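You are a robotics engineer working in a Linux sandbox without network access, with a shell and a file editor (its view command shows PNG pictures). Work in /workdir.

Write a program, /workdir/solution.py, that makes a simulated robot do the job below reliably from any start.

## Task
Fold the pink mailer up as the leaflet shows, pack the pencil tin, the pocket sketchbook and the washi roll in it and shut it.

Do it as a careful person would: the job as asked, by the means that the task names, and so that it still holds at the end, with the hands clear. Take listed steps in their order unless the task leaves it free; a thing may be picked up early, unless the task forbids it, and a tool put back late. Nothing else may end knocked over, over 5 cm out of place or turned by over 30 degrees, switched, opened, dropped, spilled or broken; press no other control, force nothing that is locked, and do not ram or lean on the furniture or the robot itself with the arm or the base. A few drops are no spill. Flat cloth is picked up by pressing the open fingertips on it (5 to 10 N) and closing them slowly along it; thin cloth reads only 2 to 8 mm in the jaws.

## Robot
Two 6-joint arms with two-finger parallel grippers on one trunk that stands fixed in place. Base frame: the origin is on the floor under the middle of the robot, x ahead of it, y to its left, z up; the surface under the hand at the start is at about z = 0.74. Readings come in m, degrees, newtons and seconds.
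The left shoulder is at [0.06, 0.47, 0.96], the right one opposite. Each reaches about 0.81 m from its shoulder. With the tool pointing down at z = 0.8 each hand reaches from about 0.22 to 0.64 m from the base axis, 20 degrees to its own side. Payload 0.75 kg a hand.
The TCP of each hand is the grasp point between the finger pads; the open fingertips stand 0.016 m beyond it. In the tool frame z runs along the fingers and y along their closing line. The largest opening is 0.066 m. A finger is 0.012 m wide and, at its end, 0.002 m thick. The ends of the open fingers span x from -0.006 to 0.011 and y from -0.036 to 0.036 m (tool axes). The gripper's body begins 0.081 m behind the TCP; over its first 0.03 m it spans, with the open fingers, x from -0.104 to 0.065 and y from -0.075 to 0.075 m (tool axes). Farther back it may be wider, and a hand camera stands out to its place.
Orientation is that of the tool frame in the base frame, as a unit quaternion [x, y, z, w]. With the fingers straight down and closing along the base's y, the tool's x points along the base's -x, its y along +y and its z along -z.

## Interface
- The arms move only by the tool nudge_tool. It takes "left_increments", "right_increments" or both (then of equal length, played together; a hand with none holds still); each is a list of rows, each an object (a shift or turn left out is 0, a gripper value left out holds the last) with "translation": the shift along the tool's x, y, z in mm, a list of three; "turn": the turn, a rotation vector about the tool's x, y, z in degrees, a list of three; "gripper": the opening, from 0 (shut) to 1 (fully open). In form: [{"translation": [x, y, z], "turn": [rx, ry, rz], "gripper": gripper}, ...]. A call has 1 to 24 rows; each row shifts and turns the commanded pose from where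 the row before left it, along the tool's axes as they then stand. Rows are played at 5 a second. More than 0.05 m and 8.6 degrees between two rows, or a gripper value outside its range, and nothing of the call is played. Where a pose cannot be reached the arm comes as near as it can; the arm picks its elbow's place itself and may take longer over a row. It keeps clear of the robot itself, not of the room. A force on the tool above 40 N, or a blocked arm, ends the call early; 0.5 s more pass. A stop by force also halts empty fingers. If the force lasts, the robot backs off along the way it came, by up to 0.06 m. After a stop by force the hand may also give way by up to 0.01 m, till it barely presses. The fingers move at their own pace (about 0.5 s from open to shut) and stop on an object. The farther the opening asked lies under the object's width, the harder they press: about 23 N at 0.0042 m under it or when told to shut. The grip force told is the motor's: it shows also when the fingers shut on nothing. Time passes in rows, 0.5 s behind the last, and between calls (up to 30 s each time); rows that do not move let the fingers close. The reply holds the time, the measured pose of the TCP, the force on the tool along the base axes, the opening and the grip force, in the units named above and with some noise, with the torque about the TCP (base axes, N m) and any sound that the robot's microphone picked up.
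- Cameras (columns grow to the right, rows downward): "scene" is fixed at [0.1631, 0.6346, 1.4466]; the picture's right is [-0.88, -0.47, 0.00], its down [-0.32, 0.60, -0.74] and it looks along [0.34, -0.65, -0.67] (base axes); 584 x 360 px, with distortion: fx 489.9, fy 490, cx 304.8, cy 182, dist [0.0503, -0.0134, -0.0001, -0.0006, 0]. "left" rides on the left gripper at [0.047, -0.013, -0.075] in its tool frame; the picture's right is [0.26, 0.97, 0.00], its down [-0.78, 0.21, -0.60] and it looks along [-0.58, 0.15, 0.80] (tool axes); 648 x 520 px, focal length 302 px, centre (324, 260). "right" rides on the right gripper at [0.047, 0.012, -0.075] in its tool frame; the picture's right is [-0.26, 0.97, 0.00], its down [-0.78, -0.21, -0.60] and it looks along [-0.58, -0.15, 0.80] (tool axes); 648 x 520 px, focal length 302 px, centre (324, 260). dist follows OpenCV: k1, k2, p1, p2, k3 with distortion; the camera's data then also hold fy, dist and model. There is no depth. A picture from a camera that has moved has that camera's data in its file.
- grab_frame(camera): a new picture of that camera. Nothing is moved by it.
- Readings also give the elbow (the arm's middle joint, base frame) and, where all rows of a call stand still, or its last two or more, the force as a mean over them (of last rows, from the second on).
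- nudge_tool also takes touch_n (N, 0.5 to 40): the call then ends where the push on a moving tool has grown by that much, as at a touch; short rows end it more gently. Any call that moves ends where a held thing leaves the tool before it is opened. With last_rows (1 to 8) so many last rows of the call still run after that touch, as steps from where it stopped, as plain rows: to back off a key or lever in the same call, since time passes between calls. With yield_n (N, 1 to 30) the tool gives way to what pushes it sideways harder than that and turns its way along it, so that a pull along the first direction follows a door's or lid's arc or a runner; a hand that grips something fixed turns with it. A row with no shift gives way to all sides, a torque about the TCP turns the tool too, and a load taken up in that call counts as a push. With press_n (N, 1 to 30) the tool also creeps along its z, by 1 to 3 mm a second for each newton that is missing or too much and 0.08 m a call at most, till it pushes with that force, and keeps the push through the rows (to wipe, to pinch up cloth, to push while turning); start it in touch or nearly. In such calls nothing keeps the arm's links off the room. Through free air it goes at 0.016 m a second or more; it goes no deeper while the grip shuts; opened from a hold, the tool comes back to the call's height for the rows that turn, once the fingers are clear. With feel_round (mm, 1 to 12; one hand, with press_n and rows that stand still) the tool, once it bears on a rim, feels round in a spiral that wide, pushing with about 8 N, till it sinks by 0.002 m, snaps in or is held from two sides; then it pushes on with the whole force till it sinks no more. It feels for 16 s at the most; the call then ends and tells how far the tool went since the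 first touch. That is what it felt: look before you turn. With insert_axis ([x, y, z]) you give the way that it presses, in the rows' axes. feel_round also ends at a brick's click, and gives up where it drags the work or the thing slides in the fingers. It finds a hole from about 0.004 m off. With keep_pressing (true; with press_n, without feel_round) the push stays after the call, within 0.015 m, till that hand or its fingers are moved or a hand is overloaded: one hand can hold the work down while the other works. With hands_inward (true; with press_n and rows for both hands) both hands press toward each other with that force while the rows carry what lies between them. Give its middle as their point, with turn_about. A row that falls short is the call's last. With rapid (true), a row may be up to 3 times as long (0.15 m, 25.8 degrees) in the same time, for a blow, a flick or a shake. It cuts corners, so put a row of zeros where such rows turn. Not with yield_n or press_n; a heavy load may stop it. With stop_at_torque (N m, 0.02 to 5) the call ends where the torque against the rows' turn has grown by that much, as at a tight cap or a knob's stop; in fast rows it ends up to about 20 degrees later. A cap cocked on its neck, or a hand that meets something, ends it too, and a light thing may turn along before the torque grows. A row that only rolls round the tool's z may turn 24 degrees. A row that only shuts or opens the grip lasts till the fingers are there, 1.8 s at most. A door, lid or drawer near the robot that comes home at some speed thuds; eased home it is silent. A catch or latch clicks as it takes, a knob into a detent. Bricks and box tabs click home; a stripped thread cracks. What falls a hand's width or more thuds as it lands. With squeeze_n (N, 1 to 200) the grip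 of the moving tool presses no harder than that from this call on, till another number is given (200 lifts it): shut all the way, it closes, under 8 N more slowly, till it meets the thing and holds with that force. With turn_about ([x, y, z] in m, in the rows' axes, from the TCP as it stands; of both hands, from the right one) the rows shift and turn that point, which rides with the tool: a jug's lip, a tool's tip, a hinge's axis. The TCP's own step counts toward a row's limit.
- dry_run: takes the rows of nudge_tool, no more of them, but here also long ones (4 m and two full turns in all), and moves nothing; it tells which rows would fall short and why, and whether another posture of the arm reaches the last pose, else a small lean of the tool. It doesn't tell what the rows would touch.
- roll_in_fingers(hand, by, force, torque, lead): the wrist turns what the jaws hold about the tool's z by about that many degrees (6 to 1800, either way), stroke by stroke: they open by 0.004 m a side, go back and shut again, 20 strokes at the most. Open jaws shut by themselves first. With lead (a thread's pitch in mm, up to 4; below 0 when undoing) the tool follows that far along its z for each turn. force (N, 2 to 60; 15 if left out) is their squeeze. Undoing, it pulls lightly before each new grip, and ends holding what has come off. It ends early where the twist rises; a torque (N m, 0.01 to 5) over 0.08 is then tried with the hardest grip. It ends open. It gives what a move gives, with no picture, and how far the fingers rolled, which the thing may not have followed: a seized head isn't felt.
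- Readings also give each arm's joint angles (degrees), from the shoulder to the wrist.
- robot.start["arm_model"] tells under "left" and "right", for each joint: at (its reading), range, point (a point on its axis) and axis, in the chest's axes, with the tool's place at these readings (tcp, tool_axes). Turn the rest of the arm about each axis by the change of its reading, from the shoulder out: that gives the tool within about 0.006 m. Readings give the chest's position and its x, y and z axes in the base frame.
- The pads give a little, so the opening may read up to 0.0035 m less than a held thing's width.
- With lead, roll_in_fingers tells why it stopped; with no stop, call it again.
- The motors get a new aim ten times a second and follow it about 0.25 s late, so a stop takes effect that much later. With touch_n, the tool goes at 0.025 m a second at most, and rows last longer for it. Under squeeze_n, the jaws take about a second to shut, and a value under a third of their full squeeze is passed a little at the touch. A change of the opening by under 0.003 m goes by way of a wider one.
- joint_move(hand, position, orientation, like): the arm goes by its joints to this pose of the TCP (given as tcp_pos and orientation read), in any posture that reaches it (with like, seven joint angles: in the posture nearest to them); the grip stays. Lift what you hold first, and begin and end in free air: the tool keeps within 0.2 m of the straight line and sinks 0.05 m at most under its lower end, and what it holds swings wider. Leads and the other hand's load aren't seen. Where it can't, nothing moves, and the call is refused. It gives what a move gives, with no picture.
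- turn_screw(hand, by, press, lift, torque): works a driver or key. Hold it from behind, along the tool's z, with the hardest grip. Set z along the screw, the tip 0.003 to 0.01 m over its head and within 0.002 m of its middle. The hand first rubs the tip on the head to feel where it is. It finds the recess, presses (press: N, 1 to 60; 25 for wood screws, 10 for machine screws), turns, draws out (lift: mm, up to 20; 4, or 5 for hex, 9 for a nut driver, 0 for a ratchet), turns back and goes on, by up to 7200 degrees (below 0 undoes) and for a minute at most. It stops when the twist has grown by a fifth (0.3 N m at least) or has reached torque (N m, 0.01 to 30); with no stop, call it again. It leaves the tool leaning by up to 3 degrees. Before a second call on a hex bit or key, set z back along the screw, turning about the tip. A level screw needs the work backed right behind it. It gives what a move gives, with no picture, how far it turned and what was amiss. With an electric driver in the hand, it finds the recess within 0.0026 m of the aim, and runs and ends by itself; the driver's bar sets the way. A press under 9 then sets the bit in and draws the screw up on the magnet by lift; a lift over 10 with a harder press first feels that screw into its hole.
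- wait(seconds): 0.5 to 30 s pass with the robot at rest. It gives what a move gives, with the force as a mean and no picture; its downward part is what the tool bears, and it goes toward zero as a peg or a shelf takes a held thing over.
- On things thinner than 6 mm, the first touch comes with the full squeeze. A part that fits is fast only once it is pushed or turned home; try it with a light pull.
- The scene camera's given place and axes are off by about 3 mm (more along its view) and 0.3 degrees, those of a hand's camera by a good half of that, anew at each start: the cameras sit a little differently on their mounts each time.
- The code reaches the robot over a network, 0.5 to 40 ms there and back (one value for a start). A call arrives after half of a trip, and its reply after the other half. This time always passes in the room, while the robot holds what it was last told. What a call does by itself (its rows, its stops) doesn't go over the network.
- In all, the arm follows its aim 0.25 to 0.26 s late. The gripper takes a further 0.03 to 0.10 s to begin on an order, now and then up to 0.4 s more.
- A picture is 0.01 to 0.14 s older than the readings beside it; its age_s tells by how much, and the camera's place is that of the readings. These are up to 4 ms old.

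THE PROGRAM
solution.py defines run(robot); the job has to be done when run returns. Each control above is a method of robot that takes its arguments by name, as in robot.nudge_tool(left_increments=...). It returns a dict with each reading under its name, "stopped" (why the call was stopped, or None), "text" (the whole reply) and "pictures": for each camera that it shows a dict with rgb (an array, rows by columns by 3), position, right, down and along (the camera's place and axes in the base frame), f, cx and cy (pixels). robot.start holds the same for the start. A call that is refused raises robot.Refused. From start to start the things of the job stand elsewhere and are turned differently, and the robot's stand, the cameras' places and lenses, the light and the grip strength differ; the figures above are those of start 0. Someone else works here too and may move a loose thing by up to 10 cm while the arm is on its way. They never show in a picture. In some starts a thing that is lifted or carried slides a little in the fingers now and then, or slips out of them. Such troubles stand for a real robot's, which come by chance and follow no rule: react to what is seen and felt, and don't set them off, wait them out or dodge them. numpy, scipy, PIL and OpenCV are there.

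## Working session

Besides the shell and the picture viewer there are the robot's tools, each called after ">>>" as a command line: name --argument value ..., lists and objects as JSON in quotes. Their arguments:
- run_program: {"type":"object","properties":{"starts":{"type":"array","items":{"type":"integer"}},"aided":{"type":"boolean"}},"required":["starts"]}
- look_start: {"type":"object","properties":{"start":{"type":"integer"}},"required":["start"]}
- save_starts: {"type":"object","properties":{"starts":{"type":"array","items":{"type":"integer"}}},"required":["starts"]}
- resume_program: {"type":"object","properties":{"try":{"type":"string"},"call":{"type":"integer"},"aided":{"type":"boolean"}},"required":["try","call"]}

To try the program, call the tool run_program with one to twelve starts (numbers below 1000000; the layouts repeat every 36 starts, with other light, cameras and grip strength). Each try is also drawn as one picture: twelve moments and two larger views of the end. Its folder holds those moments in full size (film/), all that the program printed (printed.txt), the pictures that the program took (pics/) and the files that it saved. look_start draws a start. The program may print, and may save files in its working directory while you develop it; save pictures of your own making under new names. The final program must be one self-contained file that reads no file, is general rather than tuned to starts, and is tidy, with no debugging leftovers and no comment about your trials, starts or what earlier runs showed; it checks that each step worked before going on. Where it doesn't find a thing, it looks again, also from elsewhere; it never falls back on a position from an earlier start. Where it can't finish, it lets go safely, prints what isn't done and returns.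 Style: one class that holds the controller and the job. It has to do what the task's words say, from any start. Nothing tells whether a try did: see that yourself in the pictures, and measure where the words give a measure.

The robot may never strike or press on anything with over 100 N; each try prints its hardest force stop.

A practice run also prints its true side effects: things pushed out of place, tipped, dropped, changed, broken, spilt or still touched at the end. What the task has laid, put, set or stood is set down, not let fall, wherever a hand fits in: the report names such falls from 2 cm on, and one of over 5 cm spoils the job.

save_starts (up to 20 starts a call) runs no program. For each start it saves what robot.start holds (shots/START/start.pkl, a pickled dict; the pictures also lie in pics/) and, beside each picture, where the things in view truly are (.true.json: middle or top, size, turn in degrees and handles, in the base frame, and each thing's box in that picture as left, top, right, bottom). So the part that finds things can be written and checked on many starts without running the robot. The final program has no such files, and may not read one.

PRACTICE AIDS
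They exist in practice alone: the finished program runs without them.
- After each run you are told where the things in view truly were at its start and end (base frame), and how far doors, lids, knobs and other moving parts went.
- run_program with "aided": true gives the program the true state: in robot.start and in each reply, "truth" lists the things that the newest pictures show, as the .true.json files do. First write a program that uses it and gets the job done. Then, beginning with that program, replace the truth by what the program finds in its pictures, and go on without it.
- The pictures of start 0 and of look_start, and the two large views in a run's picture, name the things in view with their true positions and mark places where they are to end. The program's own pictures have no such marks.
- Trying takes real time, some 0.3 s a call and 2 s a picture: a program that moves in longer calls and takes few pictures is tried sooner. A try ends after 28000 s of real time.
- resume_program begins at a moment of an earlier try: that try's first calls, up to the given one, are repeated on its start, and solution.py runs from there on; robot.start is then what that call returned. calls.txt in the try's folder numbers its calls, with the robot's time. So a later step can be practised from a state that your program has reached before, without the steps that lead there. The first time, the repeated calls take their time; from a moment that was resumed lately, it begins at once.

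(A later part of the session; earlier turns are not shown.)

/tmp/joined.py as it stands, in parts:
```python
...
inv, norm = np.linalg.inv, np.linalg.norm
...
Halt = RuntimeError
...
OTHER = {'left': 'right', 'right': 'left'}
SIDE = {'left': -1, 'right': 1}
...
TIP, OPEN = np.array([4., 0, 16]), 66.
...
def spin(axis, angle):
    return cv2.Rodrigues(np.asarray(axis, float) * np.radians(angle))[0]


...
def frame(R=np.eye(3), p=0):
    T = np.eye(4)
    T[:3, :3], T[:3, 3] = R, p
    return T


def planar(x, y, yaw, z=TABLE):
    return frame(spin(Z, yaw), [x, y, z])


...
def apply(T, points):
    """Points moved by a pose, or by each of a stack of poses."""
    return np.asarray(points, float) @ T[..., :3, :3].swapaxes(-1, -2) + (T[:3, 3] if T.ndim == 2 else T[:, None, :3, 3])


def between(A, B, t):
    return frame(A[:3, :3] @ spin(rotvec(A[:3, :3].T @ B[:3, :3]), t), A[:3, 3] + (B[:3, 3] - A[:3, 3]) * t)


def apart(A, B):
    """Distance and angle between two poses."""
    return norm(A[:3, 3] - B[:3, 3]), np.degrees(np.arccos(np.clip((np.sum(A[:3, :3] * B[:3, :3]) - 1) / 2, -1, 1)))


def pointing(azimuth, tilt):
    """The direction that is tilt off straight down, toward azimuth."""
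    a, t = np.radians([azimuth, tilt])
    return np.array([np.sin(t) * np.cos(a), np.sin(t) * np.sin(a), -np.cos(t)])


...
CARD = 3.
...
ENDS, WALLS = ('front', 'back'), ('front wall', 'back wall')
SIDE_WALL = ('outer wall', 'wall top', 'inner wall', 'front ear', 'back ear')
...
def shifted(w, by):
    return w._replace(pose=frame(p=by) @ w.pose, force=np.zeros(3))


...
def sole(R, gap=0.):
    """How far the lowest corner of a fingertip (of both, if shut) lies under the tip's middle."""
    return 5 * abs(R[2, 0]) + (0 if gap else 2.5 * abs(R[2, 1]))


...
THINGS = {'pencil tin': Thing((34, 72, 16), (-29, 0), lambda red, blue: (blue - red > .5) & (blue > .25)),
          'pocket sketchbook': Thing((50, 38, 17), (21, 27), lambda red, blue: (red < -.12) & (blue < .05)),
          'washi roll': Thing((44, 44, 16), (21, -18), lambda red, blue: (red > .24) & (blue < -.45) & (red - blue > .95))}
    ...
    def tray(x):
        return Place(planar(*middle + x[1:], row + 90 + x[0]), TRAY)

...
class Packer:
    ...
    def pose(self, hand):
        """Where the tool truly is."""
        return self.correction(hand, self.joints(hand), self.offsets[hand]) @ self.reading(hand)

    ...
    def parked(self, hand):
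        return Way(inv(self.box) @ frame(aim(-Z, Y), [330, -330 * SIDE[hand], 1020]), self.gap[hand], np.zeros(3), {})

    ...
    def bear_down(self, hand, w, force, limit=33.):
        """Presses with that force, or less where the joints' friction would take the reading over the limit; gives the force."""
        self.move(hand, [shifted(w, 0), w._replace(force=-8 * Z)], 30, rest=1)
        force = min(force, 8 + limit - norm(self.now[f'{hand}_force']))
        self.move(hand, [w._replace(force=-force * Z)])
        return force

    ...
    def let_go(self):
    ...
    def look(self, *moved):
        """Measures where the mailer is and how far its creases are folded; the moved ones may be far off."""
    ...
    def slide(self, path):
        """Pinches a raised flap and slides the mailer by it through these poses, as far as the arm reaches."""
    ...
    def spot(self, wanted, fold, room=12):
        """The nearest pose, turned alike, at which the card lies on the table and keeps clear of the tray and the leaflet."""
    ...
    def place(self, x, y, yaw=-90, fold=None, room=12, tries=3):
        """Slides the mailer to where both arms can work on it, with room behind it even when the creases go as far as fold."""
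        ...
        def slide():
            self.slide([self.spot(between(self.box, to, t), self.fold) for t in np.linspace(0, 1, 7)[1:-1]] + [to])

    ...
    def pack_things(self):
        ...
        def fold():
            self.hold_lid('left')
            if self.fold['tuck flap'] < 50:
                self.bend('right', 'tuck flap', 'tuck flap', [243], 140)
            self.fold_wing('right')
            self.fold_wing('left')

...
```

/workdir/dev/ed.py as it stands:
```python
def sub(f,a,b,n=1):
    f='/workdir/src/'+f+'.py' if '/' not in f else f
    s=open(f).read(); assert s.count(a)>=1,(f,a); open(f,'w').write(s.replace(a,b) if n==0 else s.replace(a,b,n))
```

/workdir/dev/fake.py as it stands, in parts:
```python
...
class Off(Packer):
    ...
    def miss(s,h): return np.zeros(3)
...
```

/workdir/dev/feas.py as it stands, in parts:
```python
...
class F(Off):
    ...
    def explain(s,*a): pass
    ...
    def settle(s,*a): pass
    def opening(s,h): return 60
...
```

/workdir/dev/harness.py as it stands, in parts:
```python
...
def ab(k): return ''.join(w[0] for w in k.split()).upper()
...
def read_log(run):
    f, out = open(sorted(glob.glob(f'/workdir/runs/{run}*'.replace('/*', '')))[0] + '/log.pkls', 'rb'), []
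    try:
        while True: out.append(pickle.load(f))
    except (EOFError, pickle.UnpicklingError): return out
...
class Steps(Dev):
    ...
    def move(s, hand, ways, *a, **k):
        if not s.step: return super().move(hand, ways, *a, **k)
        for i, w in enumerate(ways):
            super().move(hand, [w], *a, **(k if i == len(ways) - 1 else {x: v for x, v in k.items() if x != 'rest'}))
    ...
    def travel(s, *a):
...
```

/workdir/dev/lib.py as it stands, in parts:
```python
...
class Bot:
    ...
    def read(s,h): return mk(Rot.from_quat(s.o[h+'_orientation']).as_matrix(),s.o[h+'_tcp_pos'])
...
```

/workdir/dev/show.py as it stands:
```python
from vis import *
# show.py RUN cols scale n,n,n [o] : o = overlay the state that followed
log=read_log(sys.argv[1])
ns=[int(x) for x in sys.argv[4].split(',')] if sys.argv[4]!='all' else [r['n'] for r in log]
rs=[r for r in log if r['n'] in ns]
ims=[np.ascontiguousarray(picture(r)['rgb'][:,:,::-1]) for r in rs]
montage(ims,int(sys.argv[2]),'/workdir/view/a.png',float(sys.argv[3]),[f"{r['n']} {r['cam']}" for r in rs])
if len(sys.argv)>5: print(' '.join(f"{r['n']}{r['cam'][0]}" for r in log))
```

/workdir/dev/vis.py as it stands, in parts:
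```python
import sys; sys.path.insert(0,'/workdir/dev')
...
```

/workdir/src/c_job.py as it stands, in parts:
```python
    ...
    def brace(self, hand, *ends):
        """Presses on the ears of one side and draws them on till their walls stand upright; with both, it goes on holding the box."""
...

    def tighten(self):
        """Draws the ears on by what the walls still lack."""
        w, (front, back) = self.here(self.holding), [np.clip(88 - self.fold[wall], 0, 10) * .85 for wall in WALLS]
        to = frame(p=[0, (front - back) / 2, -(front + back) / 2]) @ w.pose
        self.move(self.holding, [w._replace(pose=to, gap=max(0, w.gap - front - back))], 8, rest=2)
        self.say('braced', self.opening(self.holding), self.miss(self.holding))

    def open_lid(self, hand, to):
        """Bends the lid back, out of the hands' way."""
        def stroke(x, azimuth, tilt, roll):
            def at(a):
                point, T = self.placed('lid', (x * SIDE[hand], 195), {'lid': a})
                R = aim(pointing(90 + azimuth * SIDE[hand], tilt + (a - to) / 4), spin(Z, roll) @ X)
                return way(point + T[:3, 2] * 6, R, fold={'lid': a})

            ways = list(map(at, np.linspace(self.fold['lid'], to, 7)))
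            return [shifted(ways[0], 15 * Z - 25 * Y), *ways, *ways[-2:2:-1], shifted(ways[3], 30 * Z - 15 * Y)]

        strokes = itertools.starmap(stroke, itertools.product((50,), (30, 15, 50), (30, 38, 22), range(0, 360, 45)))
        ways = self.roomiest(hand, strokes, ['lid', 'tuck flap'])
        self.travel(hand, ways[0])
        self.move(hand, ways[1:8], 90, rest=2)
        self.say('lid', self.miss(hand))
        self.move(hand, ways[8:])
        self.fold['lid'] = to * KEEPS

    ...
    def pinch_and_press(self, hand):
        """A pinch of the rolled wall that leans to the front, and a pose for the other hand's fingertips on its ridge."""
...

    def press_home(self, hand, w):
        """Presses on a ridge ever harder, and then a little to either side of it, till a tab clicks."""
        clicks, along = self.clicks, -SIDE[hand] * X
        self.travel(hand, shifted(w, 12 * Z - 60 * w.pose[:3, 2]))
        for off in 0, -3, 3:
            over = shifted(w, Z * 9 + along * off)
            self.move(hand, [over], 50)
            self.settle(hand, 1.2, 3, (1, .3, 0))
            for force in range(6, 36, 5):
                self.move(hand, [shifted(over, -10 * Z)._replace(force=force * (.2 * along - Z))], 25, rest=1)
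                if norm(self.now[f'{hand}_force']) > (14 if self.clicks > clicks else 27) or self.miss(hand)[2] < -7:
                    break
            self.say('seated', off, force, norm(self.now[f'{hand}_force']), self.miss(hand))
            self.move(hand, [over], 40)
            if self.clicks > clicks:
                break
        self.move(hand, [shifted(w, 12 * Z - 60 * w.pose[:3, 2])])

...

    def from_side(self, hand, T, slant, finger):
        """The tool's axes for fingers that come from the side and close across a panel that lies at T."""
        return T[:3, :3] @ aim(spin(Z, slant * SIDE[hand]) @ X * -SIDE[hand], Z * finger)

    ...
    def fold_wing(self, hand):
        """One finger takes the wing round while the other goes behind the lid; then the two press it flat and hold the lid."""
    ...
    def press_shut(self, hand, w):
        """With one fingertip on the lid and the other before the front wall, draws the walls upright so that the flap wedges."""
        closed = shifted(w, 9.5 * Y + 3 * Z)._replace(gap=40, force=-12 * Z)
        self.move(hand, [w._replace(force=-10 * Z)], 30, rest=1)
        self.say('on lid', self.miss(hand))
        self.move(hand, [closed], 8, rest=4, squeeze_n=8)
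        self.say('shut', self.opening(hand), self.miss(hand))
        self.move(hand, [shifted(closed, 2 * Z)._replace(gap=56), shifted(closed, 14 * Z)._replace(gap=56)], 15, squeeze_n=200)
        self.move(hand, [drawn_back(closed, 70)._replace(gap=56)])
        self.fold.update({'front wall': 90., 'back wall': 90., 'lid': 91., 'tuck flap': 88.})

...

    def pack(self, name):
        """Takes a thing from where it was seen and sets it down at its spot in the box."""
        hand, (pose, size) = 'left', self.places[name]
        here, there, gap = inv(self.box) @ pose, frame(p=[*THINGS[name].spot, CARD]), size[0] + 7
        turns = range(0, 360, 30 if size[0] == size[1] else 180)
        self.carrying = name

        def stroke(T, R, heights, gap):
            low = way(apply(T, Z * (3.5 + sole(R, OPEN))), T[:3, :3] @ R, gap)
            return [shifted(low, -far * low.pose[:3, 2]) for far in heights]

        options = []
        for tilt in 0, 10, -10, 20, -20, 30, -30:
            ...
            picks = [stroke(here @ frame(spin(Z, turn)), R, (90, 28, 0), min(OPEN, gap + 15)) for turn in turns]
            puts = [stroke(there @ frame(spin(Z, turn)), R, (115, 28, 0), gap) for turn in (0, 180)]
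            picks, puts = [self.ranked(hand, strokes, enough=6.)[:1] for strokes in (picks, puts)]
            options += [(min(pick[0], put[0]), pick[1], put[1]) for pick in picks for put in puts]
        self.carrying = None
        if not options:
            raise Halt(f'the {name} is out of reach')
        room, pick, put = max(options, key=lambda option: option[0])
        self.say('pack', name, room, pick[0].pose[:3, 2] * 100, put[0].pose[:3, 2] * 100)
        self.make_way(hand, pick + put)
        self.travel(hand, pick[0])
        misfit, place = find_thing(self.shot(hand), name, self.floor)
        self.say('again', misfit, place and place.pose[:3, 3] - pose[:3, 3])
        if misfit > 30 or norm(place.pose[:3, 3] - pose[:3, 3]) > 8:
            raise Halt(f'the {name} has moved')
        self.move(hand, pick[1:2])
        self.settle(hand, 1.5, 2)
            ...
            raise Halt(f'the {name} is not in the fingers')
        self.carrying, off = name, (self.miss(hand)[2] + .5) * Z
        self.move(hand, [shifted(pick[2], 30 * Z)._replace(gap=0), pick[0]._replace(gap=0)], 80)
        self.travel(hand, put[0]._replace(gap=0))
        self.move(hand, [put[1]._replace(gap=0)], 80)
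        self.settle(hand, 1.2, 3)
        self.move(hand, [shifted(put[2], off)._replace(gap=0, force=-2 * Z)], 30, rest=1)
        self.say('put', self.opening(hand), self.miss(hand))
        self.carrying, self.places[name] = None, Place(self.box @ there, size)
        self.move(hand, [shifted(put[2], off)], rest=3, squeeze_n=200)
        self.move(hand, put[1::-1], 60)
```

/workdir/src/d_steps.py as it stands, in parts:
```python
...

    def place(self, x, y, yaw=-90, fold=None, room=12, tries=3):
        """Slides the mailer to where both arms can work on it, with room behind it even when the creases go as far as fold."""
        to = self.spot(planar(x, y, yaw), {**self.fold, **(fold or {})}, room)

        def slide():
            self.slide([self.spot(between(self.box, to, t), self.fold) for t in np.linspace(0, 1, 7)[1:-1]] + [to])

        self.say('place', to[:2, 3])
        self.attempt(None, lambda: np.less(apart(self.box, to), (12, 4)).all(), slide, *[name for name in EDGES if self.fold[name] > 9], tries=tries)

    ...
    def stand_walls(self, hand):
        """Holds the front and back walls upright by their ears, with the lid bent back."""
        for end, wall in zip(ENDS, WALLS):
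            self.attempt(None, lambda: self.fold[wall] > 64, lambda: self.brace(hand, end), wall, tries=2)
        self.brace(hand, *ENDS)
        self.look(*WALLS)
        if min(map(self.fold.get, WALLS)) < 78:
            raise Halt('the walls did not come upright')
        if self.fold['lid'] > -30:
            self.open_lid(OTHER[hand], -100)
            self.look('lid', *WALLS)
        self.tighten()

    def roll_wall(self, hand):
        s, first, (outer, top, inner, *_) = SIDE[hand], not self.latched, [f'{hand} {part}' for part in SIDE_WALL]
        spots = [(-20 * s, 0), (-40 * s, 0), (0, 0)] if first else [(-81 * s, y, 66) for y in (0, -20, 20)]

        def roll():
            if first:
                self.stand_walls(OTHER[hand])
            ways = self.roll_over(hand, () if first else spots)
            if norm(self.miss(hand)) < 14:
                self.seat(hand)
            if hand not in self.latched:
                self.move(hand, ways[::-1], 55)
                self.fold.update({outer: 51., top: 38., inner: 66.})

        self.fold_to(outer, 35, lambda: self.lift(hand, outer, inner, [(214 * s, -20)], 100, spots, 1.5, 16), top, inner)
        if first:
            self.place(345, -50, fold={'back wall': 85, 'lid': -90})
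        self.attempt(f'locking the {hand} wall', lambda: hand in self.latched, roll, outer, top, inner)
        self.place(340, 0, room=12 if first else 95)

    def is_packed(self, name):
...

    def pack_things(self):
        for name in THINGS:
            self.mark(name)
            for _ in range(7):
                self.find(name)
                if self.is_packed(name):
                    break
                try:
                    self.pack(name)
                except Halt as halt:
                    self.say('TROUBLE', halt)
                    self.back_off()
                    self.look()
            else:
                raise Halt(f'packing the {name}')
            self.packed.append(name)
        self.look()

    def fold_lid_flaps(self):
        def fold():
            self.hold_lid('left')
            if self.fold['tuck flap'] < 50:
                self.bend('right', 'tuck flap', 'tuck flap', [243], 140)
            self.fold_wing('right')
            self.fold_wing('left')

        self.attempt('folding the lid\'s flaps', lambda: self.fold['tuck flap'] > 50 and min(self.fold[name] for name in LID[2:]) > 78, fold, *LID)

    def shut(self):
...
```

```bash
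cd /workdir; ./o 118_start18 578 607 | cut -c1-150 | sed 's/ bias.*//; s/ask \[0. 0. 0.\] //'; grep -n "FINGERS\b.*=\|^HAND\|^def hand_points\|^BOXES\|^def hand_boxes" -A7 src/a_geom.py | cut -c1-170 | head -50; grep -n "Thing(" src/*.py | cut -c1-220
```

```text
578 . l 4 F [1.3 -1.1 1.3] tip [20.4 6.3 120.3] miss [-0.6 -0.8 -0.3] gap 48.8
579 . l 6 F [0. 1.1 2. ] tip [21.8 22.9 36.9] miss [0.8 0.8 2. ] gap 48.8
580 . l 1 F [-1.4 0.5 1.2] tip [19.4 22.9 32.3] miss [-1.6 0.7 -2.6] gap 48.8
581 . l 1 F [3.2 -4.8 -2.6] tip [19. 22.4 31.8] miss [-2. 0.2 -3.1] gap 48.8
582 . l 1 F [0.1 -1.4 -2.8] tip [22.4 23.1 35.2] miss [1.4 1. 0.3] gap 48.8
583 . l 6 F [-2.8 4.2 1.5] ask [0. 0. -2.] tip [21.6 25.9 7.7] miss [0.6 -1.1 0.6] gap 48.8
583 put 48.8 [0.6 -1.1 0.6]
584 . l 4 F [-3.4 6.6 1.1] tip [23.2 28.3 9.6] miss [2.2 1.3 2.5] gap 56.8
585 . l 11 F [0.9 -0.7 -2.9] tip [22.9 6.7 121.4] miss [1.9 -0.3 0.8] gap 56.8
586 travel left 36 14 2
587 . l 3 F [3.6 -8.8 -1. ] tip [19.2 -3.6 130. ] miss [0.9 -0.9 -2.1] gap 65.6
588 find pocket sketchbook 7.1 [361.5 -24.2 743. ] (50, 38, 17)
588 MARK washi roll 958s rss386
589 travel left 20 14 8
590 . l 9 F [4.1 -4.7 -0.8] tip [-204.3 116. 136.4] miss [-1.6 -0. -0.4] gap 65.6
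591 find washi roll 2.5 [472.5 207.6 746. ] (44, 44, 16)
591 pack washi roll 6.0 [0. 0. -100.] [0. 0. -100.]
591 travel left 30 14 19
592 . l 20 F [-5.3 2.9 0.1] tip [-213.2 135. 100.2] miss [-0.9 -0.5 0.7] gap 65.6
593 again 2.6 [-0.2 -0.7 0. ]
594 . l 3 F [-0.8 -0.2 1.8] tip [-214. 133.7 38.1] miss [-1.8 -1.7 0.6] gap 65.6
595 . l 1 F [-4.9 3. 0.5] tip [-211.6 137. 37.3] miss [0.6 1.6 -0.2] gap 65.6
596 . l 1 F [5.6 -3.7 -2.7] tip [-212.8 134.4 37. ] miss [-0.6 -1.1 -0.5] gap 65.6
597 . l 4 F [-0.4 0.8 1.5] tip [-213.3 133.6 9.4] miss [-1.1 -1.9 -0.1] gap 65.6
598 . l 6 F [0.3 0.4 0.2] tip [-213.6 133.2 7.2] miss [-1.4 -2.3 -2.3] gap 43.0
598 gripped 43.0 [-1.4 -2.3 -2.3]
599 . l 6 F [0.5 -0.3 -3.6] tip [-212.6 135. 98.6] miss [-0.3 -0.5 -0.9] gap 43.0
599 travel left 18 14 27
600 . l 24 F [-4. 7.8 -1.7] tip [-3.5 10.3 126.9] miss [-24.5 28.3 5.4] gap 43.0
601 . l 4 F [-3.8 6.2 -0.1] tip [23. -17.3 121.9] miss [2. 0.7 0.4] gap 43.0
602 . l 6 F [-0.7 -0.4 0.9] tip [21.2 -18.3 34.9] miss [0.2 -0.3 0.4] gap 43.0
603 . l 6 F [-3.4 8.8 8.1] ask [0. 0. -2.] tip [19.2 -19.2 5. ] miss [-1.8 -1.2 0.2] gap 42.9
603 put 42.9 [-1.8 -1.2 0.2]
604 . l 4 F [-2. 3.9 4.4] tip [20.7 -18.4 4.9] miss [-0.3 -0.4 0.2] gap 51.2
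605 . l 11 F [0.7 -1.4 -2.5] tip [21.9 -17.4 119. ] miss [0.9 0.6 -2.5] gap 50.8
606 travel left 34 14 3
607 . l 4 F [2.5 -8.4 -0.9] tip [18.9 -47.9 130.3] miss [0.6 -0.2 -1.8] gap 66.0
23:HANDS = ('left', 'right')
24-OTHER = {'left': 'right', 'right': 'left'}
25-SIDE = {'left': -1, 'right': 1}
26-SHOULDER = {'left': np.array([60., 470, 960]), 'right': np.array([60., -470, 960])}
27-SENSE = {'left': np.array([-1., 1, 1, -1, 1, -1]), 'right': np.ones(6)}
28-UPPER_ARM, BEND, FOREARM, HAND = np.hypot(300, 60), np.arctan2(60, 300), 300., 199.7
29-LIMITS = np.array([[-170, -100, 36, -168, 14, -166], [170, 68, 172, 168, 121, 166]], float)
30-DEAD_BAND = np.array([.1, .81, .39, .14, .15, .17])
--
170:FINGERS, BODY = slice(2), slice(2, None)
171-
172-
173:def hand_points(T, gap, parts=slice(None)):
174-    return apply(T, np.concatenate([points for _, points in gripper(round(gap))[parts]]))
175-
176-
177-def hand_distance(T, gap, cloud, parts=slice(None)):
178-    """For a pose or each of a stack, how far the points of a cloud stay from the hand; below 0 inside it."""
179-    if T.ndim == 2:
180-        return hand_distance(T[None], gap, cloud, parts)[0]
src/a_vision.py:238:THINGS = {'pencil tin': Thing((34, 72, 16), (-29, 0), lambda red, blue: (blue - red > .5) & (blue > .25)),
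src/a_vision.py:239:          'pocket sketchbook': Thing((50, 38, 17), (21, 27), lambda red, blue: (red < -.12) & (blue < .05)),
src/a_vision.py:240:          'washi roll': Thing((44, 44, 16), (21, -18), lambda red, blue: (red > .24) & (blue < -.45) & (red - blue > .95))}
```

```bash
cd /workdir; sed -n 148,170p src/a_geom.py | cut -c1-190; cd dev; python - <<'E'
from harness import *
print([(r['n'],r['cam']) for r in read_log('118_start18/') if 560<r['n']<612])
E
python show.py 118_start18 3 .6 567,588,609 2>&1 | tail -1
```

```text
def corners(xs, ys, zs):
    return np.array(list(itertools.product(xs, ys, zs)), float)


@functools.lru_cache(None)
def gripper(gap):
    """The hand as convex parts, the two fingers first: for each its planes and points along its edges."""
    g = gap / 2
    shapes = [np.r_[corners((-1.5, 9.5), (s * g, s * (g + 2.5)), (16,)),
                    corners((-27, 29), (s * (g + 4), s * (g + 25)), (-45, -72))] for s in (1, -1)]
    shapes += [corners((-26, 28), (-75, 75), (-99, -73)), corners((-34, 34), (-32, 32), (-230, -80)),
               corners((-110, -35), (-24, 24), (-137, -95)), corners((30, 63), (-26, 26), (-97, -68))]
    parts = []
    for shape in shapes:
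        planes = np.unique(ConvexHull(shape).equations.round(5), axis=0)
        lies = np.abs(shape @ planes[:, :3].T + planes[:, 3]) < .01
        edges = [np.linspace(shape[i], shape[j], int(norm(shape[i] - shape[j]) / 16) + 2)
                 for i, j in itertools.combinations(range(len(shape)), 2) if (lies[i] & lies[j]).sum() >= 2]
        parts.append((planes, np.unique(np.concatenate(edges).round(2), axis=0)))
    return parts


FINGERS, BODY = slice(2), slice(2, None)
[(564, 'scene'), (566, 'left'), (567, 'scene'), (569, 'left'), (571, 'left'), (586, 'scene'), (588, 'left'), (589, 'scene'), (591, 'left'), (593, 'left'), (606, 'scene'), (608, 'left'), (611, 'scene')]
```

View /workdir/view/a.png

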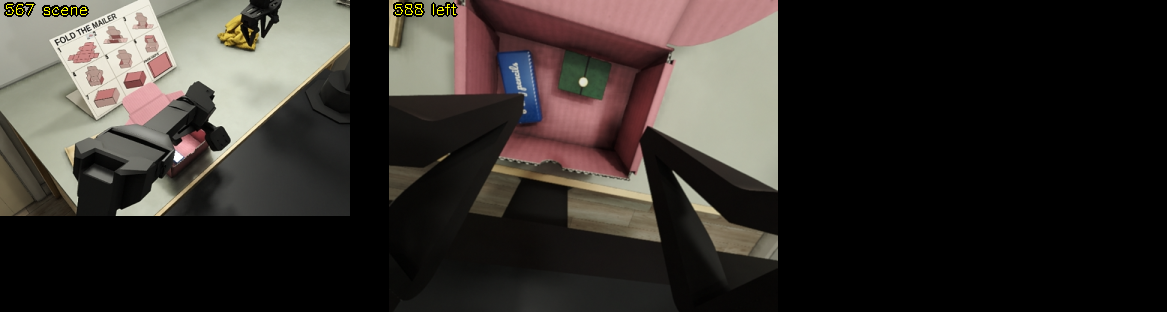

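```bash
cd /workdir; ./o 118_start13 633 642 | cut -c1-150 | sed 's/ bias.*//; s/ask \[0. 0. 0.\] //'; echo; ./o 118_start12 | grep -a "lowered\|on lid\| shut " | cut -c1-120;  ./o 118_start3 | grep -a "lowered\|on lid\| shut " | cut -c1-120; ./f 118_start12 | tail -12 | cut -c1-110; cd dev; python show.py 118_start13 3 .66 644,645,646,647,648 2>&1 | tail -1
```

```text
633 . r 1 F [6.2 5.6 -1.1] tip [41.8 5.2 146.8] miss [0.2 -1. -1.7] gap 59.2
634 . r 20 F [-0.6 -0.5 2.7] ask [0. 0. -1.8] tip [35.5 -31.4 76.6] miss [-0.4 -7. -3.2] gap 28.5
635 . r 19 F [-0.1 -0.8 6.1] ask [0. 0. -3.] tip [38.4 -44. 55.7] miss [2.5 -0.8 -2.2] gap 65.9
636 . r 2 F [-0.5 -1.2 13.3] ask [0. 0. -10.] tip [38.8 -43.8 55.2] miss [2.8 -0.6 -2.7] gap 65.9
637 on lid [2.8 -0.6 -2.7] LLW=100 TF=81 FW=82 L=98
638 . r 11 F [-2.2 -5.1 18.1] ask [0. 0. -12.] tip [38.7 -34.7 58.2] miss [2.8 -1. -2.7] gap 45.6
639 shut 45.6 [2.8 -1. -2.7] LLW=100 TF=82 FW=86 L=97 RLW=103
640 . r 5 F [-0.3 0.8 -4.2] tip [35.7 -35. 74.1] miss [-0.2 -1.3 -0.8] gap 55.6
641 . r 3 F [2.7 4. -2. ] tip [49.9 -43.3 128.1] miss [-0.7 -0.5 -0.6] gap 55.6
642 . l 3 F [0.9 -1.2 -4.3] tip [-82.7 0.1 75.1] miss [0.6 0.4 -0.2] gap 0.0

566 MARK STAGE shut the lid 944s rss358
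589 lowered [6. 7.8 -0.3] LLW=100 L=35 RLW=86 BW=87
602 on lid [4.4 5.3 -2.6] LLW=98 TF=86 FW=84 L=93 RLW=89
604 shut 43.6 [7.3 2.7 -2.2] LLW=98 L=92 TF=88 FW=89 RLW=89
709 MARK STAGE shut the lid 1198s rss408
736 lowered [2. 3.4 -2.5] LLW=100 RLW=89 L=68 TF=72
749 on lid [1.6 3.2 -0.9] LLW=100 TF=88 FW=83 L=92 RLW=89
751 shut 47.5 [1.8 2.2 -1.1] LLW=100 L=92 TF=88 FW=89 RLW=89
548 wing pressed 8.5 [6.9 6.6 -1.1] RLW=172 LLW=0 L=-50 TF=72 BW=85
557 wing pressed 9.2 [-7.6 5.4 -2.1] RLW=172 LLW=172 L=-50 TF=68 BW=85
566 (323,-1,-91) d(-1,-3,-1) L=-51 TF=69 LLW=101 LWT=85(!89) LIW=93(!90) RLW=84 RWT=85(!90) RIW=93(!89)
571 pinched 2.0 [-0.2 0.9 1.2]
580 (347,2,-93) d(-2,-3,1) FW=84 LWT=85(!89) LIW=93(!90) RLW=84 RWT=85(!90) RIW=93
589 lowered [6. 7.8 -0.3] LLW=100 L=35 RLW=86 BW=87
594 (329,2,-94) d(1,-18,-1) BW=85 L=6 LWT=85(!89) LIW=93(!90) RLW=87 RWT=85(!90)
594 (314,7,-115) d(-3,-33,-22) L=5 LWT=85(!89) LIW=93(!90) RWT=85(!90)
602 on lid [4.4 5.3 -2.6] LLW=98 TF=86 FW=84 L=93 RLW=89
604 shut 43.6 [7.3 2.7 -2.2] LLW=98 L=92 TF=88 FW=89 RLW=89
614 (314,8,-115) d(-1,-1,0) L=89 TF=87 LWT=85(!89) LIW=93(!90) RWT=85(!90) RIW=93(!89)
614 FINISHED
```

View /workdir/view/a.png

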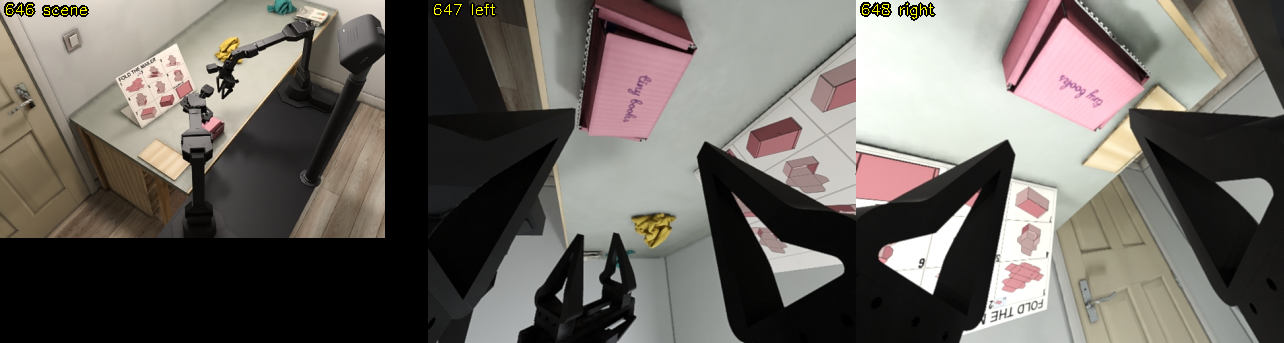

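```bash
cd /workdir; sed -n '/def find(/,$p' src/b_sight.py; sed -n '/^class Fit/,/^Thing\|^THINGS/p' src/a_vision.py | head -120
```

```text
    def find(self, name, shots=(), hand='left'):
        """Finds a thing from straight above; it is sought where other pictures show its colour, then all over the table."""
        hints = sorted((find_thing(shot, name, self.floor) for shot in [*shots, self.shot('scene')]), key=lambda pair: pair[0])
        places = [self.places.get(name), hints[0][0] < 25 and hints[0][1], self.tray or next(iter(self.places.values()), None)]
        points, tried = [place.pose[:3, 3] for place in places if place], []
        points += [np.array([x, y, TABLE]) for y in (250, 60, -130, 420) for x in (450, 280, 620)]
        while points:
            point = points.pop(0)
            before = sum(norm((point - other)[:2]) < 45 for other in tried)
            if before < 3:
                tried.append(point)
                self.view(hand, apply(inv(self.box), point), np.arange(0, 360, 90) + 45 + 30 * before, (6, 18, 30), (230, 280, 190))
                shot = self.shot(hand)
                misfit, place = find_thing(shot, name, self.floor)
                self.say('find', name, misfit, place and place.pose[:3, 3], place and place.size)
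                if misfit < 10 + 3 * before and norm(place.pose[:2, 3] - point[:2]) < 45:
                    self.places[name] = place
                    return shot
                if misfit < 40:
                    points.insert(0, place.pose[:3, 3])
        raise Halt(f'the {name} was not found')

    def look(self, *moved):
        """Measures where the mailer is and how far its creases are folded; the moved ones may be far off."""
        fixed = [f'{side} {part}' for side in self.latched for part in SIDE_WALL]
        for azimuths, doubt in ((25, 0, 50), 0), ((-20, 60, -45), 0), ((25, 0, 50), 8), ((60, -20, -45), 24):
            creases = np.array([.3 if name in fixed else doubt + (16 if name in moved else 1.5 if abs(self.fold[name]) < 3 else 4) for name in CREASES])
            for hand in HANDS:
                if hand != self.holding:
                    self.view(hand, np.array([0, 25, 40]), [90 + SIDE[hand] * (90 - a) for a in azimuths], (35, 44, 53, 25), (310, 360, 420))
            shots = list(map(self.shot, CAMERAS))
            play = [[.05] * 3 + [.3] * 3 if camera == 'scene' else [.4] * 3 + [2] * 3 if camera == self.holding else [.15] * 3 + [.7] * 3
                    for camera in CAMERAS]
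            spreads = np.r_[3, 8, 8, creases, np.ravel(play)]
            for far in False, True:
                box, fold = fit_outline(shots, self.box, self.fold, np.r_[4, 10, 10, creases * (creases > 3)], far)
                fit = fit_edges(shots, box, fold, spreads, (8, 6, 4, 3, 3))
                for name in moved:
                    if fit.found[name] @ [1, -.7] < 0:
                        others = [fit_edges(shots, fit.box, {**fit.fold, name: a}, spreads, (8, 5, 3, 3)) for a in range(0, 110, 15)]
                        fit = max([fit] + others, key=lambda fit: sum(fit.found.values()) @ [1, -.5])
                agree, in_view = sum(fit.found.values())
                self.checked(fit, moved)
                if agree > max(100, .6 * in_view):
                    self.box, self.fold = fit.box, fit.fold
                    return
            self.box = box
        raise Halt('the mailer is not seen as it should be')
```

```bash
cd /workdir/dev; python - <<'E'
from ed import sub
import re
src=open('/workdir/src/c_job.py').read()
a=src.index('    def press_home(self'); b=src.index('    def from_side(self')
src=src[:a]+'''    def pinch(self, hand):
        """Pinches the rolled wall low down, which takes its tab along the base to the slot."""
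        w = self.here(hand)
        w = shifted(w, (80 * SIDE[hand] - apply(w.pose, TIP)[0]) * X)
        for lower in 0, 3, 6:
            self.move(hand, [shifted(w, -SIDE[hand] * 5 * X - lower * Z)._replace(gap=22)], 40, squeeze_n=200)
            self.move(hand, [shifted(w, -lower * Z)._replace(gap=0)], 10, rest=3)
            self.say('released', self.opening(hand), self.miss(hand))
            if self.opening(hand) < 11:
                break
        return 6.5 < self.opening(hand) < 11

    def press_home(self, hand):
        """Keeps the rolled wall lightly pinched while the other hand presses on its ridge, here and there, till the tab clicks."""
        far, clicks, out, (pinch, press) = OTHER[hand], self.clicks, SIDE[hand] * X, self.pinch_and_press(hand)

        def clicked(*gaps):
            for gap in gaps:
                if self.clicks == clicks:
                    self.move(hand, [pinch._replace(gap=gap)], rest=2)
                    self.say('seated', 'gap', gap, self.opening(hand), self.now[f'{hand}_grasp_force'])
            return self.clicks > clicks

        self.move(hand, [shifted(self.here(hand), -2 * out)._replace(gap=16)], rest=1)
        self.move(hand, [shifted(pinch, -2 * out)._replace(gap=16), pinch], 40, rest=3)
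        self.let_go()
        if clicked(12.5, 8):
            return
        press = shifted(press, X * self.miss(hand)[0])
        away = shifted(press, 12 * Z - 60 * press.pose[:3, 2])
        self.travel(far, away)
        for off in 0, -2.5, 2.5, -1, 1, 4.5, -4.5:
            over = shifted(press, Z * 9 + out * off)
            self.move(far, [over], 50)
            self.settle(far, 1.2, 3, (1, .3, 0))
            for force in range(6, 36, 5):
                self.move(far, [shifted(over, -10 * Z)._replace(force=force * (.1 * out - Z))], 25, rest=1)
                if clicked() or norm(self.now[f'{far}_force']) > 27 or self.miss(far)[2] < -7:
                    break
            self.say('seated', off, force, norm(self.now[f'{far}_force']), self.miss(far))
            if self.miss(far)[2] > -7:
                clicked(12.5, 0, 12.5)
            self.move(far, [over], 40)
            if clicked(*[0, 12.5, 8][2 * (self.gap[hand] == 8):]):
                break
        self.move(far, [away])

    def seat(self, hand):
        """Brings the tab of a rolled wall home."""
        clicks = self.clicks
        if self.pinch(hand) and self.clicks == clicks:
            self.press_home(hand)
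        w = self.here(hand)._replace(gap=26)
        self.move(hand, [w], rest=2)
        if self.clicks > clicks:
            self.latched.append(hand)
            self.fold.update(zip([f'{hand} {part}' for part in SIDE_WALL], (90, 86, 94, 90, 90)))
            self.move(hand, [shifted(w, -65 * w.pose[:3, 2])])
        elif not self.holding:
            self.travel(OTHER[hand], self.parked(OTHER[hand]))

'''+src[b:]
a=src.index('    def tighten(self'); b=src.index('    def open_lid(self')
src=src[:a]+src[b:]
open('/workdir/src/c_job.py','w').write(src)
sub('c_job',"""            if clicked(*[0, 12.5, 8][2 * (self.gap[hand] == 8):]):
                break
""","""            if clicked(0, 12.5, 8):
                break
""")
sub('d_steps',"""        self.brace(hand, *ENDS)
        self.look(*WALLS)
        if min(map(self.fold.get, WALLS)) < 78:
            raise Halt('the walls did not come upright')
        if self.fold['lid'] > -30:
            self.open_lid(OTHER[hand], -100)
            self.look('lid', *WALLS)
        self.tighten()
""","""        for least in 82, 79, 77:
            self.brace(hand, *ENDS)
            self.look(*WALLS)
            if self.fold['lid'] > -30 and min(map(self.fold.get, WALLS)) > least:
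                self.open_lid(OTHER[hand], -100)
                self.look('lid', *WALLS)
            if self.fold['lid'] < -30 and min(map(self.fold.get, WALLS)) > least - 2:
                return
            self.let_go()
            self.look(*WALLS)
        raise Halt('the walls did not come upright')
""")
sub('c_job',"""        closed = shifted(w, 9.5 * Y + 3 * Z)._replace(gap=40, force=-12 * Z)
        self.move(hand, [w._replace(force=-10 * Z)], 30, rest=1)
        self.say('on lid', self.miss(hand))
        self.move(hand, [closed], 8, rest=4, squeeze_n=8)
""","""        press = self.bear_down(hand, w, 17, 28)
        closed, down = shifted(w, 6 * Y + 4.5 * Z)._replace(gap=31, force=-press * Z), self.miss(hand)[2] < 3.5
        self.say('on lid', self.miss(hand))
        self.move(hand, [closed], 5, rest=4, squeeze_n=14)
""")
sub('c_job',"""        self.fold.update({'front wall': 90., 'back wall': 90., 'lid': 91., 'tuck flap': 88.})""",
"""        self.fold.update({'front wall': 90., 'back wall': 90., 'lid': 89. if down else 78., 'tuck flap': 88. if down else 99.})""")
sub('c_job',"""        hand, (pose, size) = 'left', self.places[name]
        here, there, gap = inv(self.box) @ pose, frame(p=[*THINGS[name].spot, CARD]), size[0] + 7
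""","""        hand, (pose, size), (x, y) = 'left', self.places[name], THINGS[name].spot
        here, there, gap = inv(self.box) @ pose, frame(spin(Y, -x / 4), [x, y, CARD + size[0] * abs(x) / 460]), size[0] + 7
""")
sub('c_job','"""Takes a thing from where it was seen and sets it down at its spot in the box."""','"""Takes a thing from where it was seen and sets it down at its spot, leaning a little away from the side wall."""')
sub('a_vision','(-29, 0)','(-36, 4)'); sub('a_vision','(21, 27)','(25, 28)'); sub('a_vision','(21, -18)','(25, -16)')
E
cat > t81.py <<'E'
from fake import *
import feas
st=pickle.load(open(f'/workdir/runs/{sys.argv[1]}/state{sys.argv[2]}.pkl','rb'))
class G(feas.F):
    def say(s,*a):
        if a[0]=='pack': print(*a)
    def shot(s,*a): raise Halt('ok')
    def ranked(s,hand,strokes,touched=(),enough=10.):
        r=super().ranked(hand,strokes,touched,enough); s.rooms.append(round(r[0][0]) if r else None)
        if len(sys.argv)>3 and not r: Off.explain(s,hand,strokes[0],touched)
        return r
s=G(st['box']); s.rooms=[]
for k in 'fold','ahead','front','rear','tray','places','latched': setattr(s,k,st[k])
print({ab(k):round(v) for k,v in s.fold.items()},s.box[:2,3],s.rear,s.ahead,s.tray.pose[:2,3])
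for name in THINGS:
    s.rooms=[]
    try: s.pack(name)
    except Halt as e: print(e,s.rooms)
    s.packed.append(name)
E
grep -a "MARK" ../runs/118_start1/out.txt | grep -a -A2 "STAGE pack" | cut -c1-50; grep -a "MARK STAGE pack" ../runs/118_start{9,13,18,3,12}/out.txt | cut -c1-50; grep -a "survey" ../runs/118_start1/out.txt; python - <<'E'
from harness import *
last=None
for r in read_log('118_start1/'):
    t=r['truth'].get('order board') or r['truth'].get('pencil tin')
    t=r['truth'].get('pencil tin')
    if t and (last is None or norm(np.array(t['centre'])-last)>.002): last=np.array(t['centre']); print(r['n'],last*1000,t['yaw'])
E
```

```text
522 MARK STAGE pack the things 881s cpu46 rss355
522 MARK pencil tin 881s cpu46 rss355
583 MARK pencil tin 942s cpu51 rss355
../runs/118_start9/out.txt:456 MARK STAGE pack the
../runs/118_start13/out.txt:474 MARK STAGE pack th
../runs/118_start18/out.txt:542 MARK STAGE pack th
../runs/118_start3/out.txt:595 MARK STAGE pack the
../runs/118_start12/out.txt:447 MARK STAGE pack th
44 survey 0.0 187.1 555.4 [556.7 159.4] 97.6
1 [477. 149. 754.] 103.0
74 [506. 123. 754.] 114.0
```

```bash
cd /workdir/dev; for a in "118_start9 456" "118_start13 474" "118_start18 542" "118_start3 595" "118_start12 447"; do python t81.py $a | tail -6 | grep pack | cut -c1-90; done;  python t81.py 118_start1 522 x | cut -c1-150 | head -14; sed -i 's#d=$(ls -d /workdir/runs/${1}\* | tail -1)#d=$(ls -d /workdir/runs/${1}* | head -1)#' ../o; ../o 118_start1 44 80 | grep -v " \. \|travel" | cut -c1-140; python show.py 118_start1 2 .9 74,523 2>&1 | tail -1
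```

```text
pack pencil tin 6.0 [ 17.3   1.2 -98.5] [-15.4  17.4 -97.3]
pack pocket sketchbook 6.0 [ -2.2 -17.2 -98.5] [ 10.7  17.4 -97.9]
pack washi roll 6.0 [   0.    0. -100.] [ 10.9   0.  -99.4]
pack pencil tin 6.0 [   0.    0. -100.] [-15.6   0.  -98.8]
pack pocket sketchbook 6.0 [ -2.  -17.2 -98.5] [ 10.7  17.4 -97.9]
pack washi roll 6.0 [   0.    0. -100.] [ 10.9   0.  -99.4]
pack pencil tin 6.0 [   0.    0. -100.] [-15.6   0.  -98.8]
pack pocket sketchbook 6.0 [ -5.2 -16.6 -98.5] [ 10.7  17.4 -97.9]
pack washi roll 6.0 [   0.    0. -100.] [ 10.9   0.  -99.4]
pack pencil tin 6.0 [ 17.3   1.9 -98.5] [-15.4  17.4 -97.3]
pack pocket sketchbook 6.0 [ -1.5 -17.3 -98.5] [ 10.7  17.4 -97.9]
pack washi roll 6.0 [ 14.   10.3 -98.5] [ 10.7  17.4 -97.9]
pack pencil tin 6.0 [   0.    0. -100.] [-15.6   0.  -98.8]
pack pocket sketchbook 6.0 [ -3.6 -17.  -98.5] [ 10.7  17.4 -97.9]
pack washi roll 6.0 [   0.    0. -100.] [ 10.9   0.  -99.4]
{'FW': 82, 'BW': 82, 'L': -48, 'TF': 0, 'LFE': 90, 'LBE': 90, 'LLW': 1, 'LOW': 90, 'LWT': 86, 'LIW': 94, 'RFE': 90, 'RBE': 90, 'RLW': 15, 'ROW': 90, '
    18:FLLW -7:BTF -22:BTF [   0.    0. -100.] [   0.    0. -100.] [-1.  -0.2  0. ]
    21:FLLW 0:FLLW -13:BTF [ 17.   4. -98.] [ 17.   4. -98.] [-1.  -0.2 -0.2]
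    32:reach1 -9:reach1 -21:reach1 [-15.  34. -93.] [-15.  34. -93.] [0.1 0.9 0.3]
    25:reach1 -37:reach1 -37:reach1 [-14.  50. -86.] [-14.  50. -86.] [0.1 0.9 0.5]
pack pencil tin 2.439208984375 [ 33.4   7.5 -94. ] [-14.7  34.2 -92.8]
ok [None, 6, -3, -3, None, 6, 6, None, 4, 2, 6, None, 6, -4]
    -64:reach2 -126:reach2 -153:reach2 [   0.    0. -100.] [   0.    0. -100.] [ 0. -1.  0.]
    -88:reach2 -148:reach2 -175:reach2 [  0. -17. -98.] [  0. -17. -98.] [ 0.  -1.   0.2]
    -52:reach2 -108:reach2 -126:reach2 [ -0.  17. -98.] [ -0.  17. -98.] [ 0.  -1.  -0.2]
    -114:reach2 -172:reach2 -197:reach2 [  1. -34. -94.] [  1. -34. -94.] [ 0.  -0.9  0.3]
    -36:reach2 -80:reach1 -98:reach1 [ -1.  34. -94.] [ -1.  34. -94.] [ 0.  -0.9 -0.3]
    -146:reach2 -200:reach2 -214:reach2 [  1. -50. -87.] [  1. -50. -87.] [ 0.  -0.9  0.5]
    35:BBW -22:reach1 -22:reach1 [  9.  50. -86.] [  9.  50. -86.] [-0.1  0.9  0.5]
44 find washi roll 2.9 [553.5 158.6 746. ] (44, 44, 16)
44 frame [1.1 -0.7] -0.4
44 survey 0.0 187.1 555.4 [556.7 159.4] 97.6
44 MARK STAGE raise the front and back walls 86s rss172
44 MARK folding the front wall 86s rss172
44 nip right 10.0 [0. 3.8 -99.9]
51 closed 18 61.0 [0.9 -1.9 0.6] 4.0 2.2
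52 carried 18 60.3 [1.1 -1.1 1.2]
61 LOOK 666/698 (332,-150,-0) d(1,0,0) FW=18 err -0.1 0.3 0.1
61 place [270. -110.]
61 MARK 113s rss172
61 slide right 2 4.0 {'front wall': (90.0)} [-30.9 0. -95.1]
68 pinched 2.8 [0.5 0.2 1.9]
76 LOOK 784/890 (321,-171,-36) d(25,15,-6) FW=43 LFE=1(!16) err -0.8 0.6 0.1
76 MARK 149s rss172
76 slide right 1 2.1 {'front wall': (90.0)} [-53. 0. -84.8]
```

View /workdir/view/a.png

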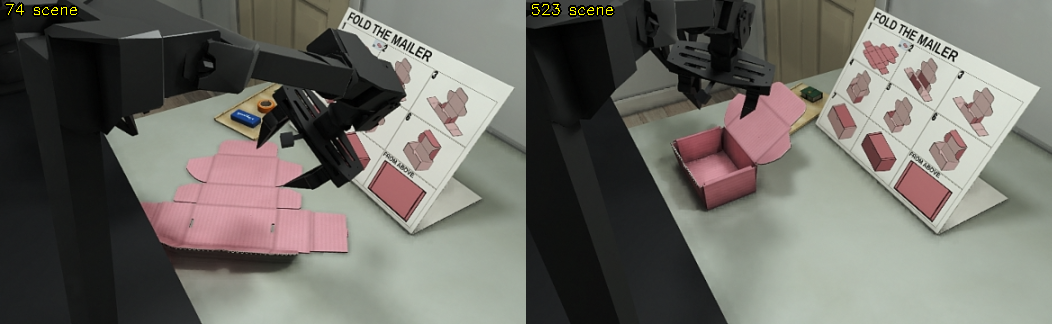

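```bash
cd /workdir/dev; python - <<'E'
from ed import sub
sub('d_steps','def spot(self, wanted, fold, room=12):','def spot(self, wanted, fold, room=12, aside=14):')
sub('d_steps',"+ shift).min() > 14:","+ shift).min() > aside:")
sub('d_steps',"self.spot(between(self.box, to, t), self.fold) for t","self.spot(between(self.box, to, t), self.fold, 12, 14 + .4 * turn) for t")
sub('d_steps',"""        def slide():
""","""        def slide():
            turn = min(65, apart(self.box, to)[1])
""")
E
cat > t82.py <<'E'
from fake import *
import feas, json, multiprocessing as mp
class G(feas.F):
    def say(s,*a):
        if a[0]=='pack': s.res=a[2]
    def shot(s,*a): raise Halt('ok')
def one(n):
    T={}
    for f in glob.glob(f'/workdir/shots/{n}/**/*.true.json',recursive=True):
        d=json.load(open(f)); d=d if isinstance(d,list) else d.get('things',d)
        for t in d: T[t['name']]=t
    s=G(planar(338,0,-90),**feas.RW); s.rooms=[]; s.latched=list(HANDS); out=[]
    for k in THINGS:
        if k in T:
            t=T[k]; yaw=t['yaw']+(90 if k!='washi roll' else 0)
            s.places[k]=Place(frame(spin(Z,yaw),[t['centre'][0]*1000,t['centre'][1]*1000,746]),np.array(THINGS[k].size))
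    for k in THINGS:
        if k not in s.places: out.append('?'); continue
        s.res=None
        try: s.pack(k)
        except Halt: pass
        out.append(f"{s.places[k].pose[0,3]:.0f},{s.places[k].pose[1,3]:.0f}:{s.res if s.res is None else round(s.res)}"); s.packed.append(k)
    return f'{n}: '+'  '.join(out)
with mp.Pool(2) as p: R=p.map(one,range(36))
print('\n'.join(r for r in R if any(x in r for x in ('None',':-',':0',':1 ',':2 ','?')))); print(len(R))
E
timeout 500 python t82.py
```

```text
0: 665,287:None  511,301:6  589,294:6
4: 518,135:0  364,129:-7  442,132:-2
6: 583,158:4  429,167:0  507,162:6
8: 470,108:-3  318,134:-1  395,121:-1
10: 520,216:6  520,62:None  520,140:3
11: 528,69:None  375,81:6  452,75:None
15: 634,117:None  481,137:None  559,127:6
19: 541,110:2  387,119:-7  465,114:-5
21: 504,137:2  351,125:-5  429,131:-2
22: 458,115:-3  304,115:-2  382,115:-2
26: 418,148:3  572,136:0  494,142:5
28: 223,372:-3  325,256:6  273,315:6
32: 459,113:-3  306,128:-6  383,120:3
33: 609,120:-7  455,129:-5  533,125:0
34: 435,126:-2  281,120:-5  359,123:1
36
```

```bash
cd /workdir/dev; python - <<'E'
from ed import sub
src=open('/workdir/src/c_job.py').read()
a=src.index('    def pack(self, name):'); b=src.index("        self.say('pack'")
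src=src[:a]+'''    def pick_and_put(self, hand, name):
        """Ways down to a thing and down to its spot, where it leans a little away from the side wall."""
        (pose, size), (x, y) = self.places[name], THINGS[name].spot
        here, there = inv(self.box) @ pose, frame(spin(Y, -x / 4), [x, y, CARD + size[0] * abs(x) / 460])

        def best(T, turns, tilt, roll, raised, heights, gap):
            R = spin(Y, roll) @ aim(pointing(90, tilt), X)
            lows = [way(apply(T, Z * (3.5 + sole(R, OPEN) + raised)), T[:3, :3] @ spin(Z, turn) @ R, gap) for turn in turns]
            return self.ranked(hand, [[shifted(low, -far * low.pose[:3, 2]) for far in heights] for low in lows], enough=6.)[:1]

        options = []
        for roll, tilt in itertools.product((0, 7, -7, 14, -14), (0, 10, -10, 20, -20, 30, -30, 40, -40)):
            put_tilt, turns = np.clip(tilt, -20, 20), range(0, 360, 30 if size[0] == size[1] else 180)
            flaw = abs(roll) / 3 + abs(tilt - put_tilt) / 6
            if abs(roll) * size[0] < 500 and all(rating < 6 - flaw for rating, *_ in options):
                picks = best(here, turns, tilt, roll, max(0, abs(roll) * .43 - 1.5), (90, 28, 0), min(OPEN, size[0] + 22 - abs(roll) / 2))
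                puts = picks and best(there, (0, 180), put_tilt, 0, size[1] * abs(tilt - put_tilt) / 115, (115, 28, 0), size[0] + 7)
                options += [(min(pick[0], put[0]) - flaw, pick[1], put[1]) for pick in picks for put in puts]
        if not options:
            raise Halt(f'the {name} is out of reach')
        return max(options, key=lambda option: option[0])

    def pack(self, name):
        """Takes a thing from where it was seen and sets it down in the box."""
        hand, (pose, size) = 'left', self.places[name]
        self.carrying = name
        room, pick, put = self.pick_and_put(hand, name)
        self.carrying = None
'''+src[b:]
open('/workdir/src/c_job.py','w').write(src)
sub('c_job',"Place(self.box @ there, size)","Place(self.box @ frame(p=[*THINGS[name].spot, CARD]), size)")
sub('d_steps',"fold=None, room=12, tries=3):","fold=None, room=12, aside=14, tries=3):")
sub('d_steps',"{**self.fold, **(fold or {})}, room)","{**self.fold, **(fold or {})}, room, aside)")
sub('d_steps',"""        self.place(340, 0, room=12 if first else 95)
""","""        if first:
            self.place(340, 0)
""")
sub('d_steps',"""    def pack_things(self):
        for name in THINGS:
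""","""    def pack_things(self):
        self.place(340, 0, room=95, aside=40)
        for name in THINGS:
""")
sub('d_steps',"""            self.fold_wing('left')

""","""            self.fold_wing('left')

        self.place(340, 0, room=95)
""")
t=open('t82.py').read()
t=t.replace("    for k in THINGS:\n        if k not in s.places","    c=np.mean([s.places[k].pose[:3,3] for k in s.places],0); s.tray=Place(frame(spin(Z,T['washi roll']['yaw']),c),np.array([140,240,10]))\n    s.box=s.spot(s.box,s.fold,12,int(sys.argv[1])); out.append('box %.0f,%.0f'%tuple(s.box[:2,3]))\n    for k in THINGS:\n        if k not in s.places").replace("except Halt: pass","except Halt: s.carrying=None").replace("range(36)","[0,1,4,6,8,10,11,15,17,19,21,22,26,28,32,33,34]").replace("r for r in R if any(x in r for x in ('None',':-',':0',':1 ',':2 ','?'))","R")
open('t82.py','w').write(t)
E
grep -n "self.tray = " ../src/*.py | cut -c1-200; timeout 500 python t82.py 40
```

```text
../src/b_sight.py:117:        self.tray = find_tray(shots[-3:], np.array([place.pose[:2, 3] for place in self.places.values()]))
0: box 338,0  665,287:1  511,301:6  589,294:6
1: box 338,0  477,149:4  629,170:6  552,159:6
4: box 338,-70  518,135:3  364,129:2  442,132:3
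6: box 338,-25  583,158:4  429,167:6  507,162:6
8: box 328,-70  470,108:3  318,134:3  395,121:5
10: box 338,0  520,216:6  520,62:-8  520,140:4
11: box 228,10  528,69:-1  375,81:None  452,75:-5
15: box 328,0  634,117:-5  481,137:-6  559,127:6
17: box 338,-50  465,153:4  311,145:6  389,149:6
19: box 338,-75  541,110:2  387,119:-1  465,114:2
21: box 338,-75  504,137:2  351,125:-1  429,131:2
22: box 338,-80  458,115:-3  304,115:-6  382,115:-2
26: box 318,-40  418,148:6  572,136:6  494,142:6
28: box 338,0  223,372:2  325,256:6  273,315:6
32: box 338,-75  459,113:2  306,128:-1  383,120:2
33: box 308,0  609,120:1  455,129:-13  533,125:6
34: box 338,-75  435,126:2  281,120:-1  359,123:2
17
```

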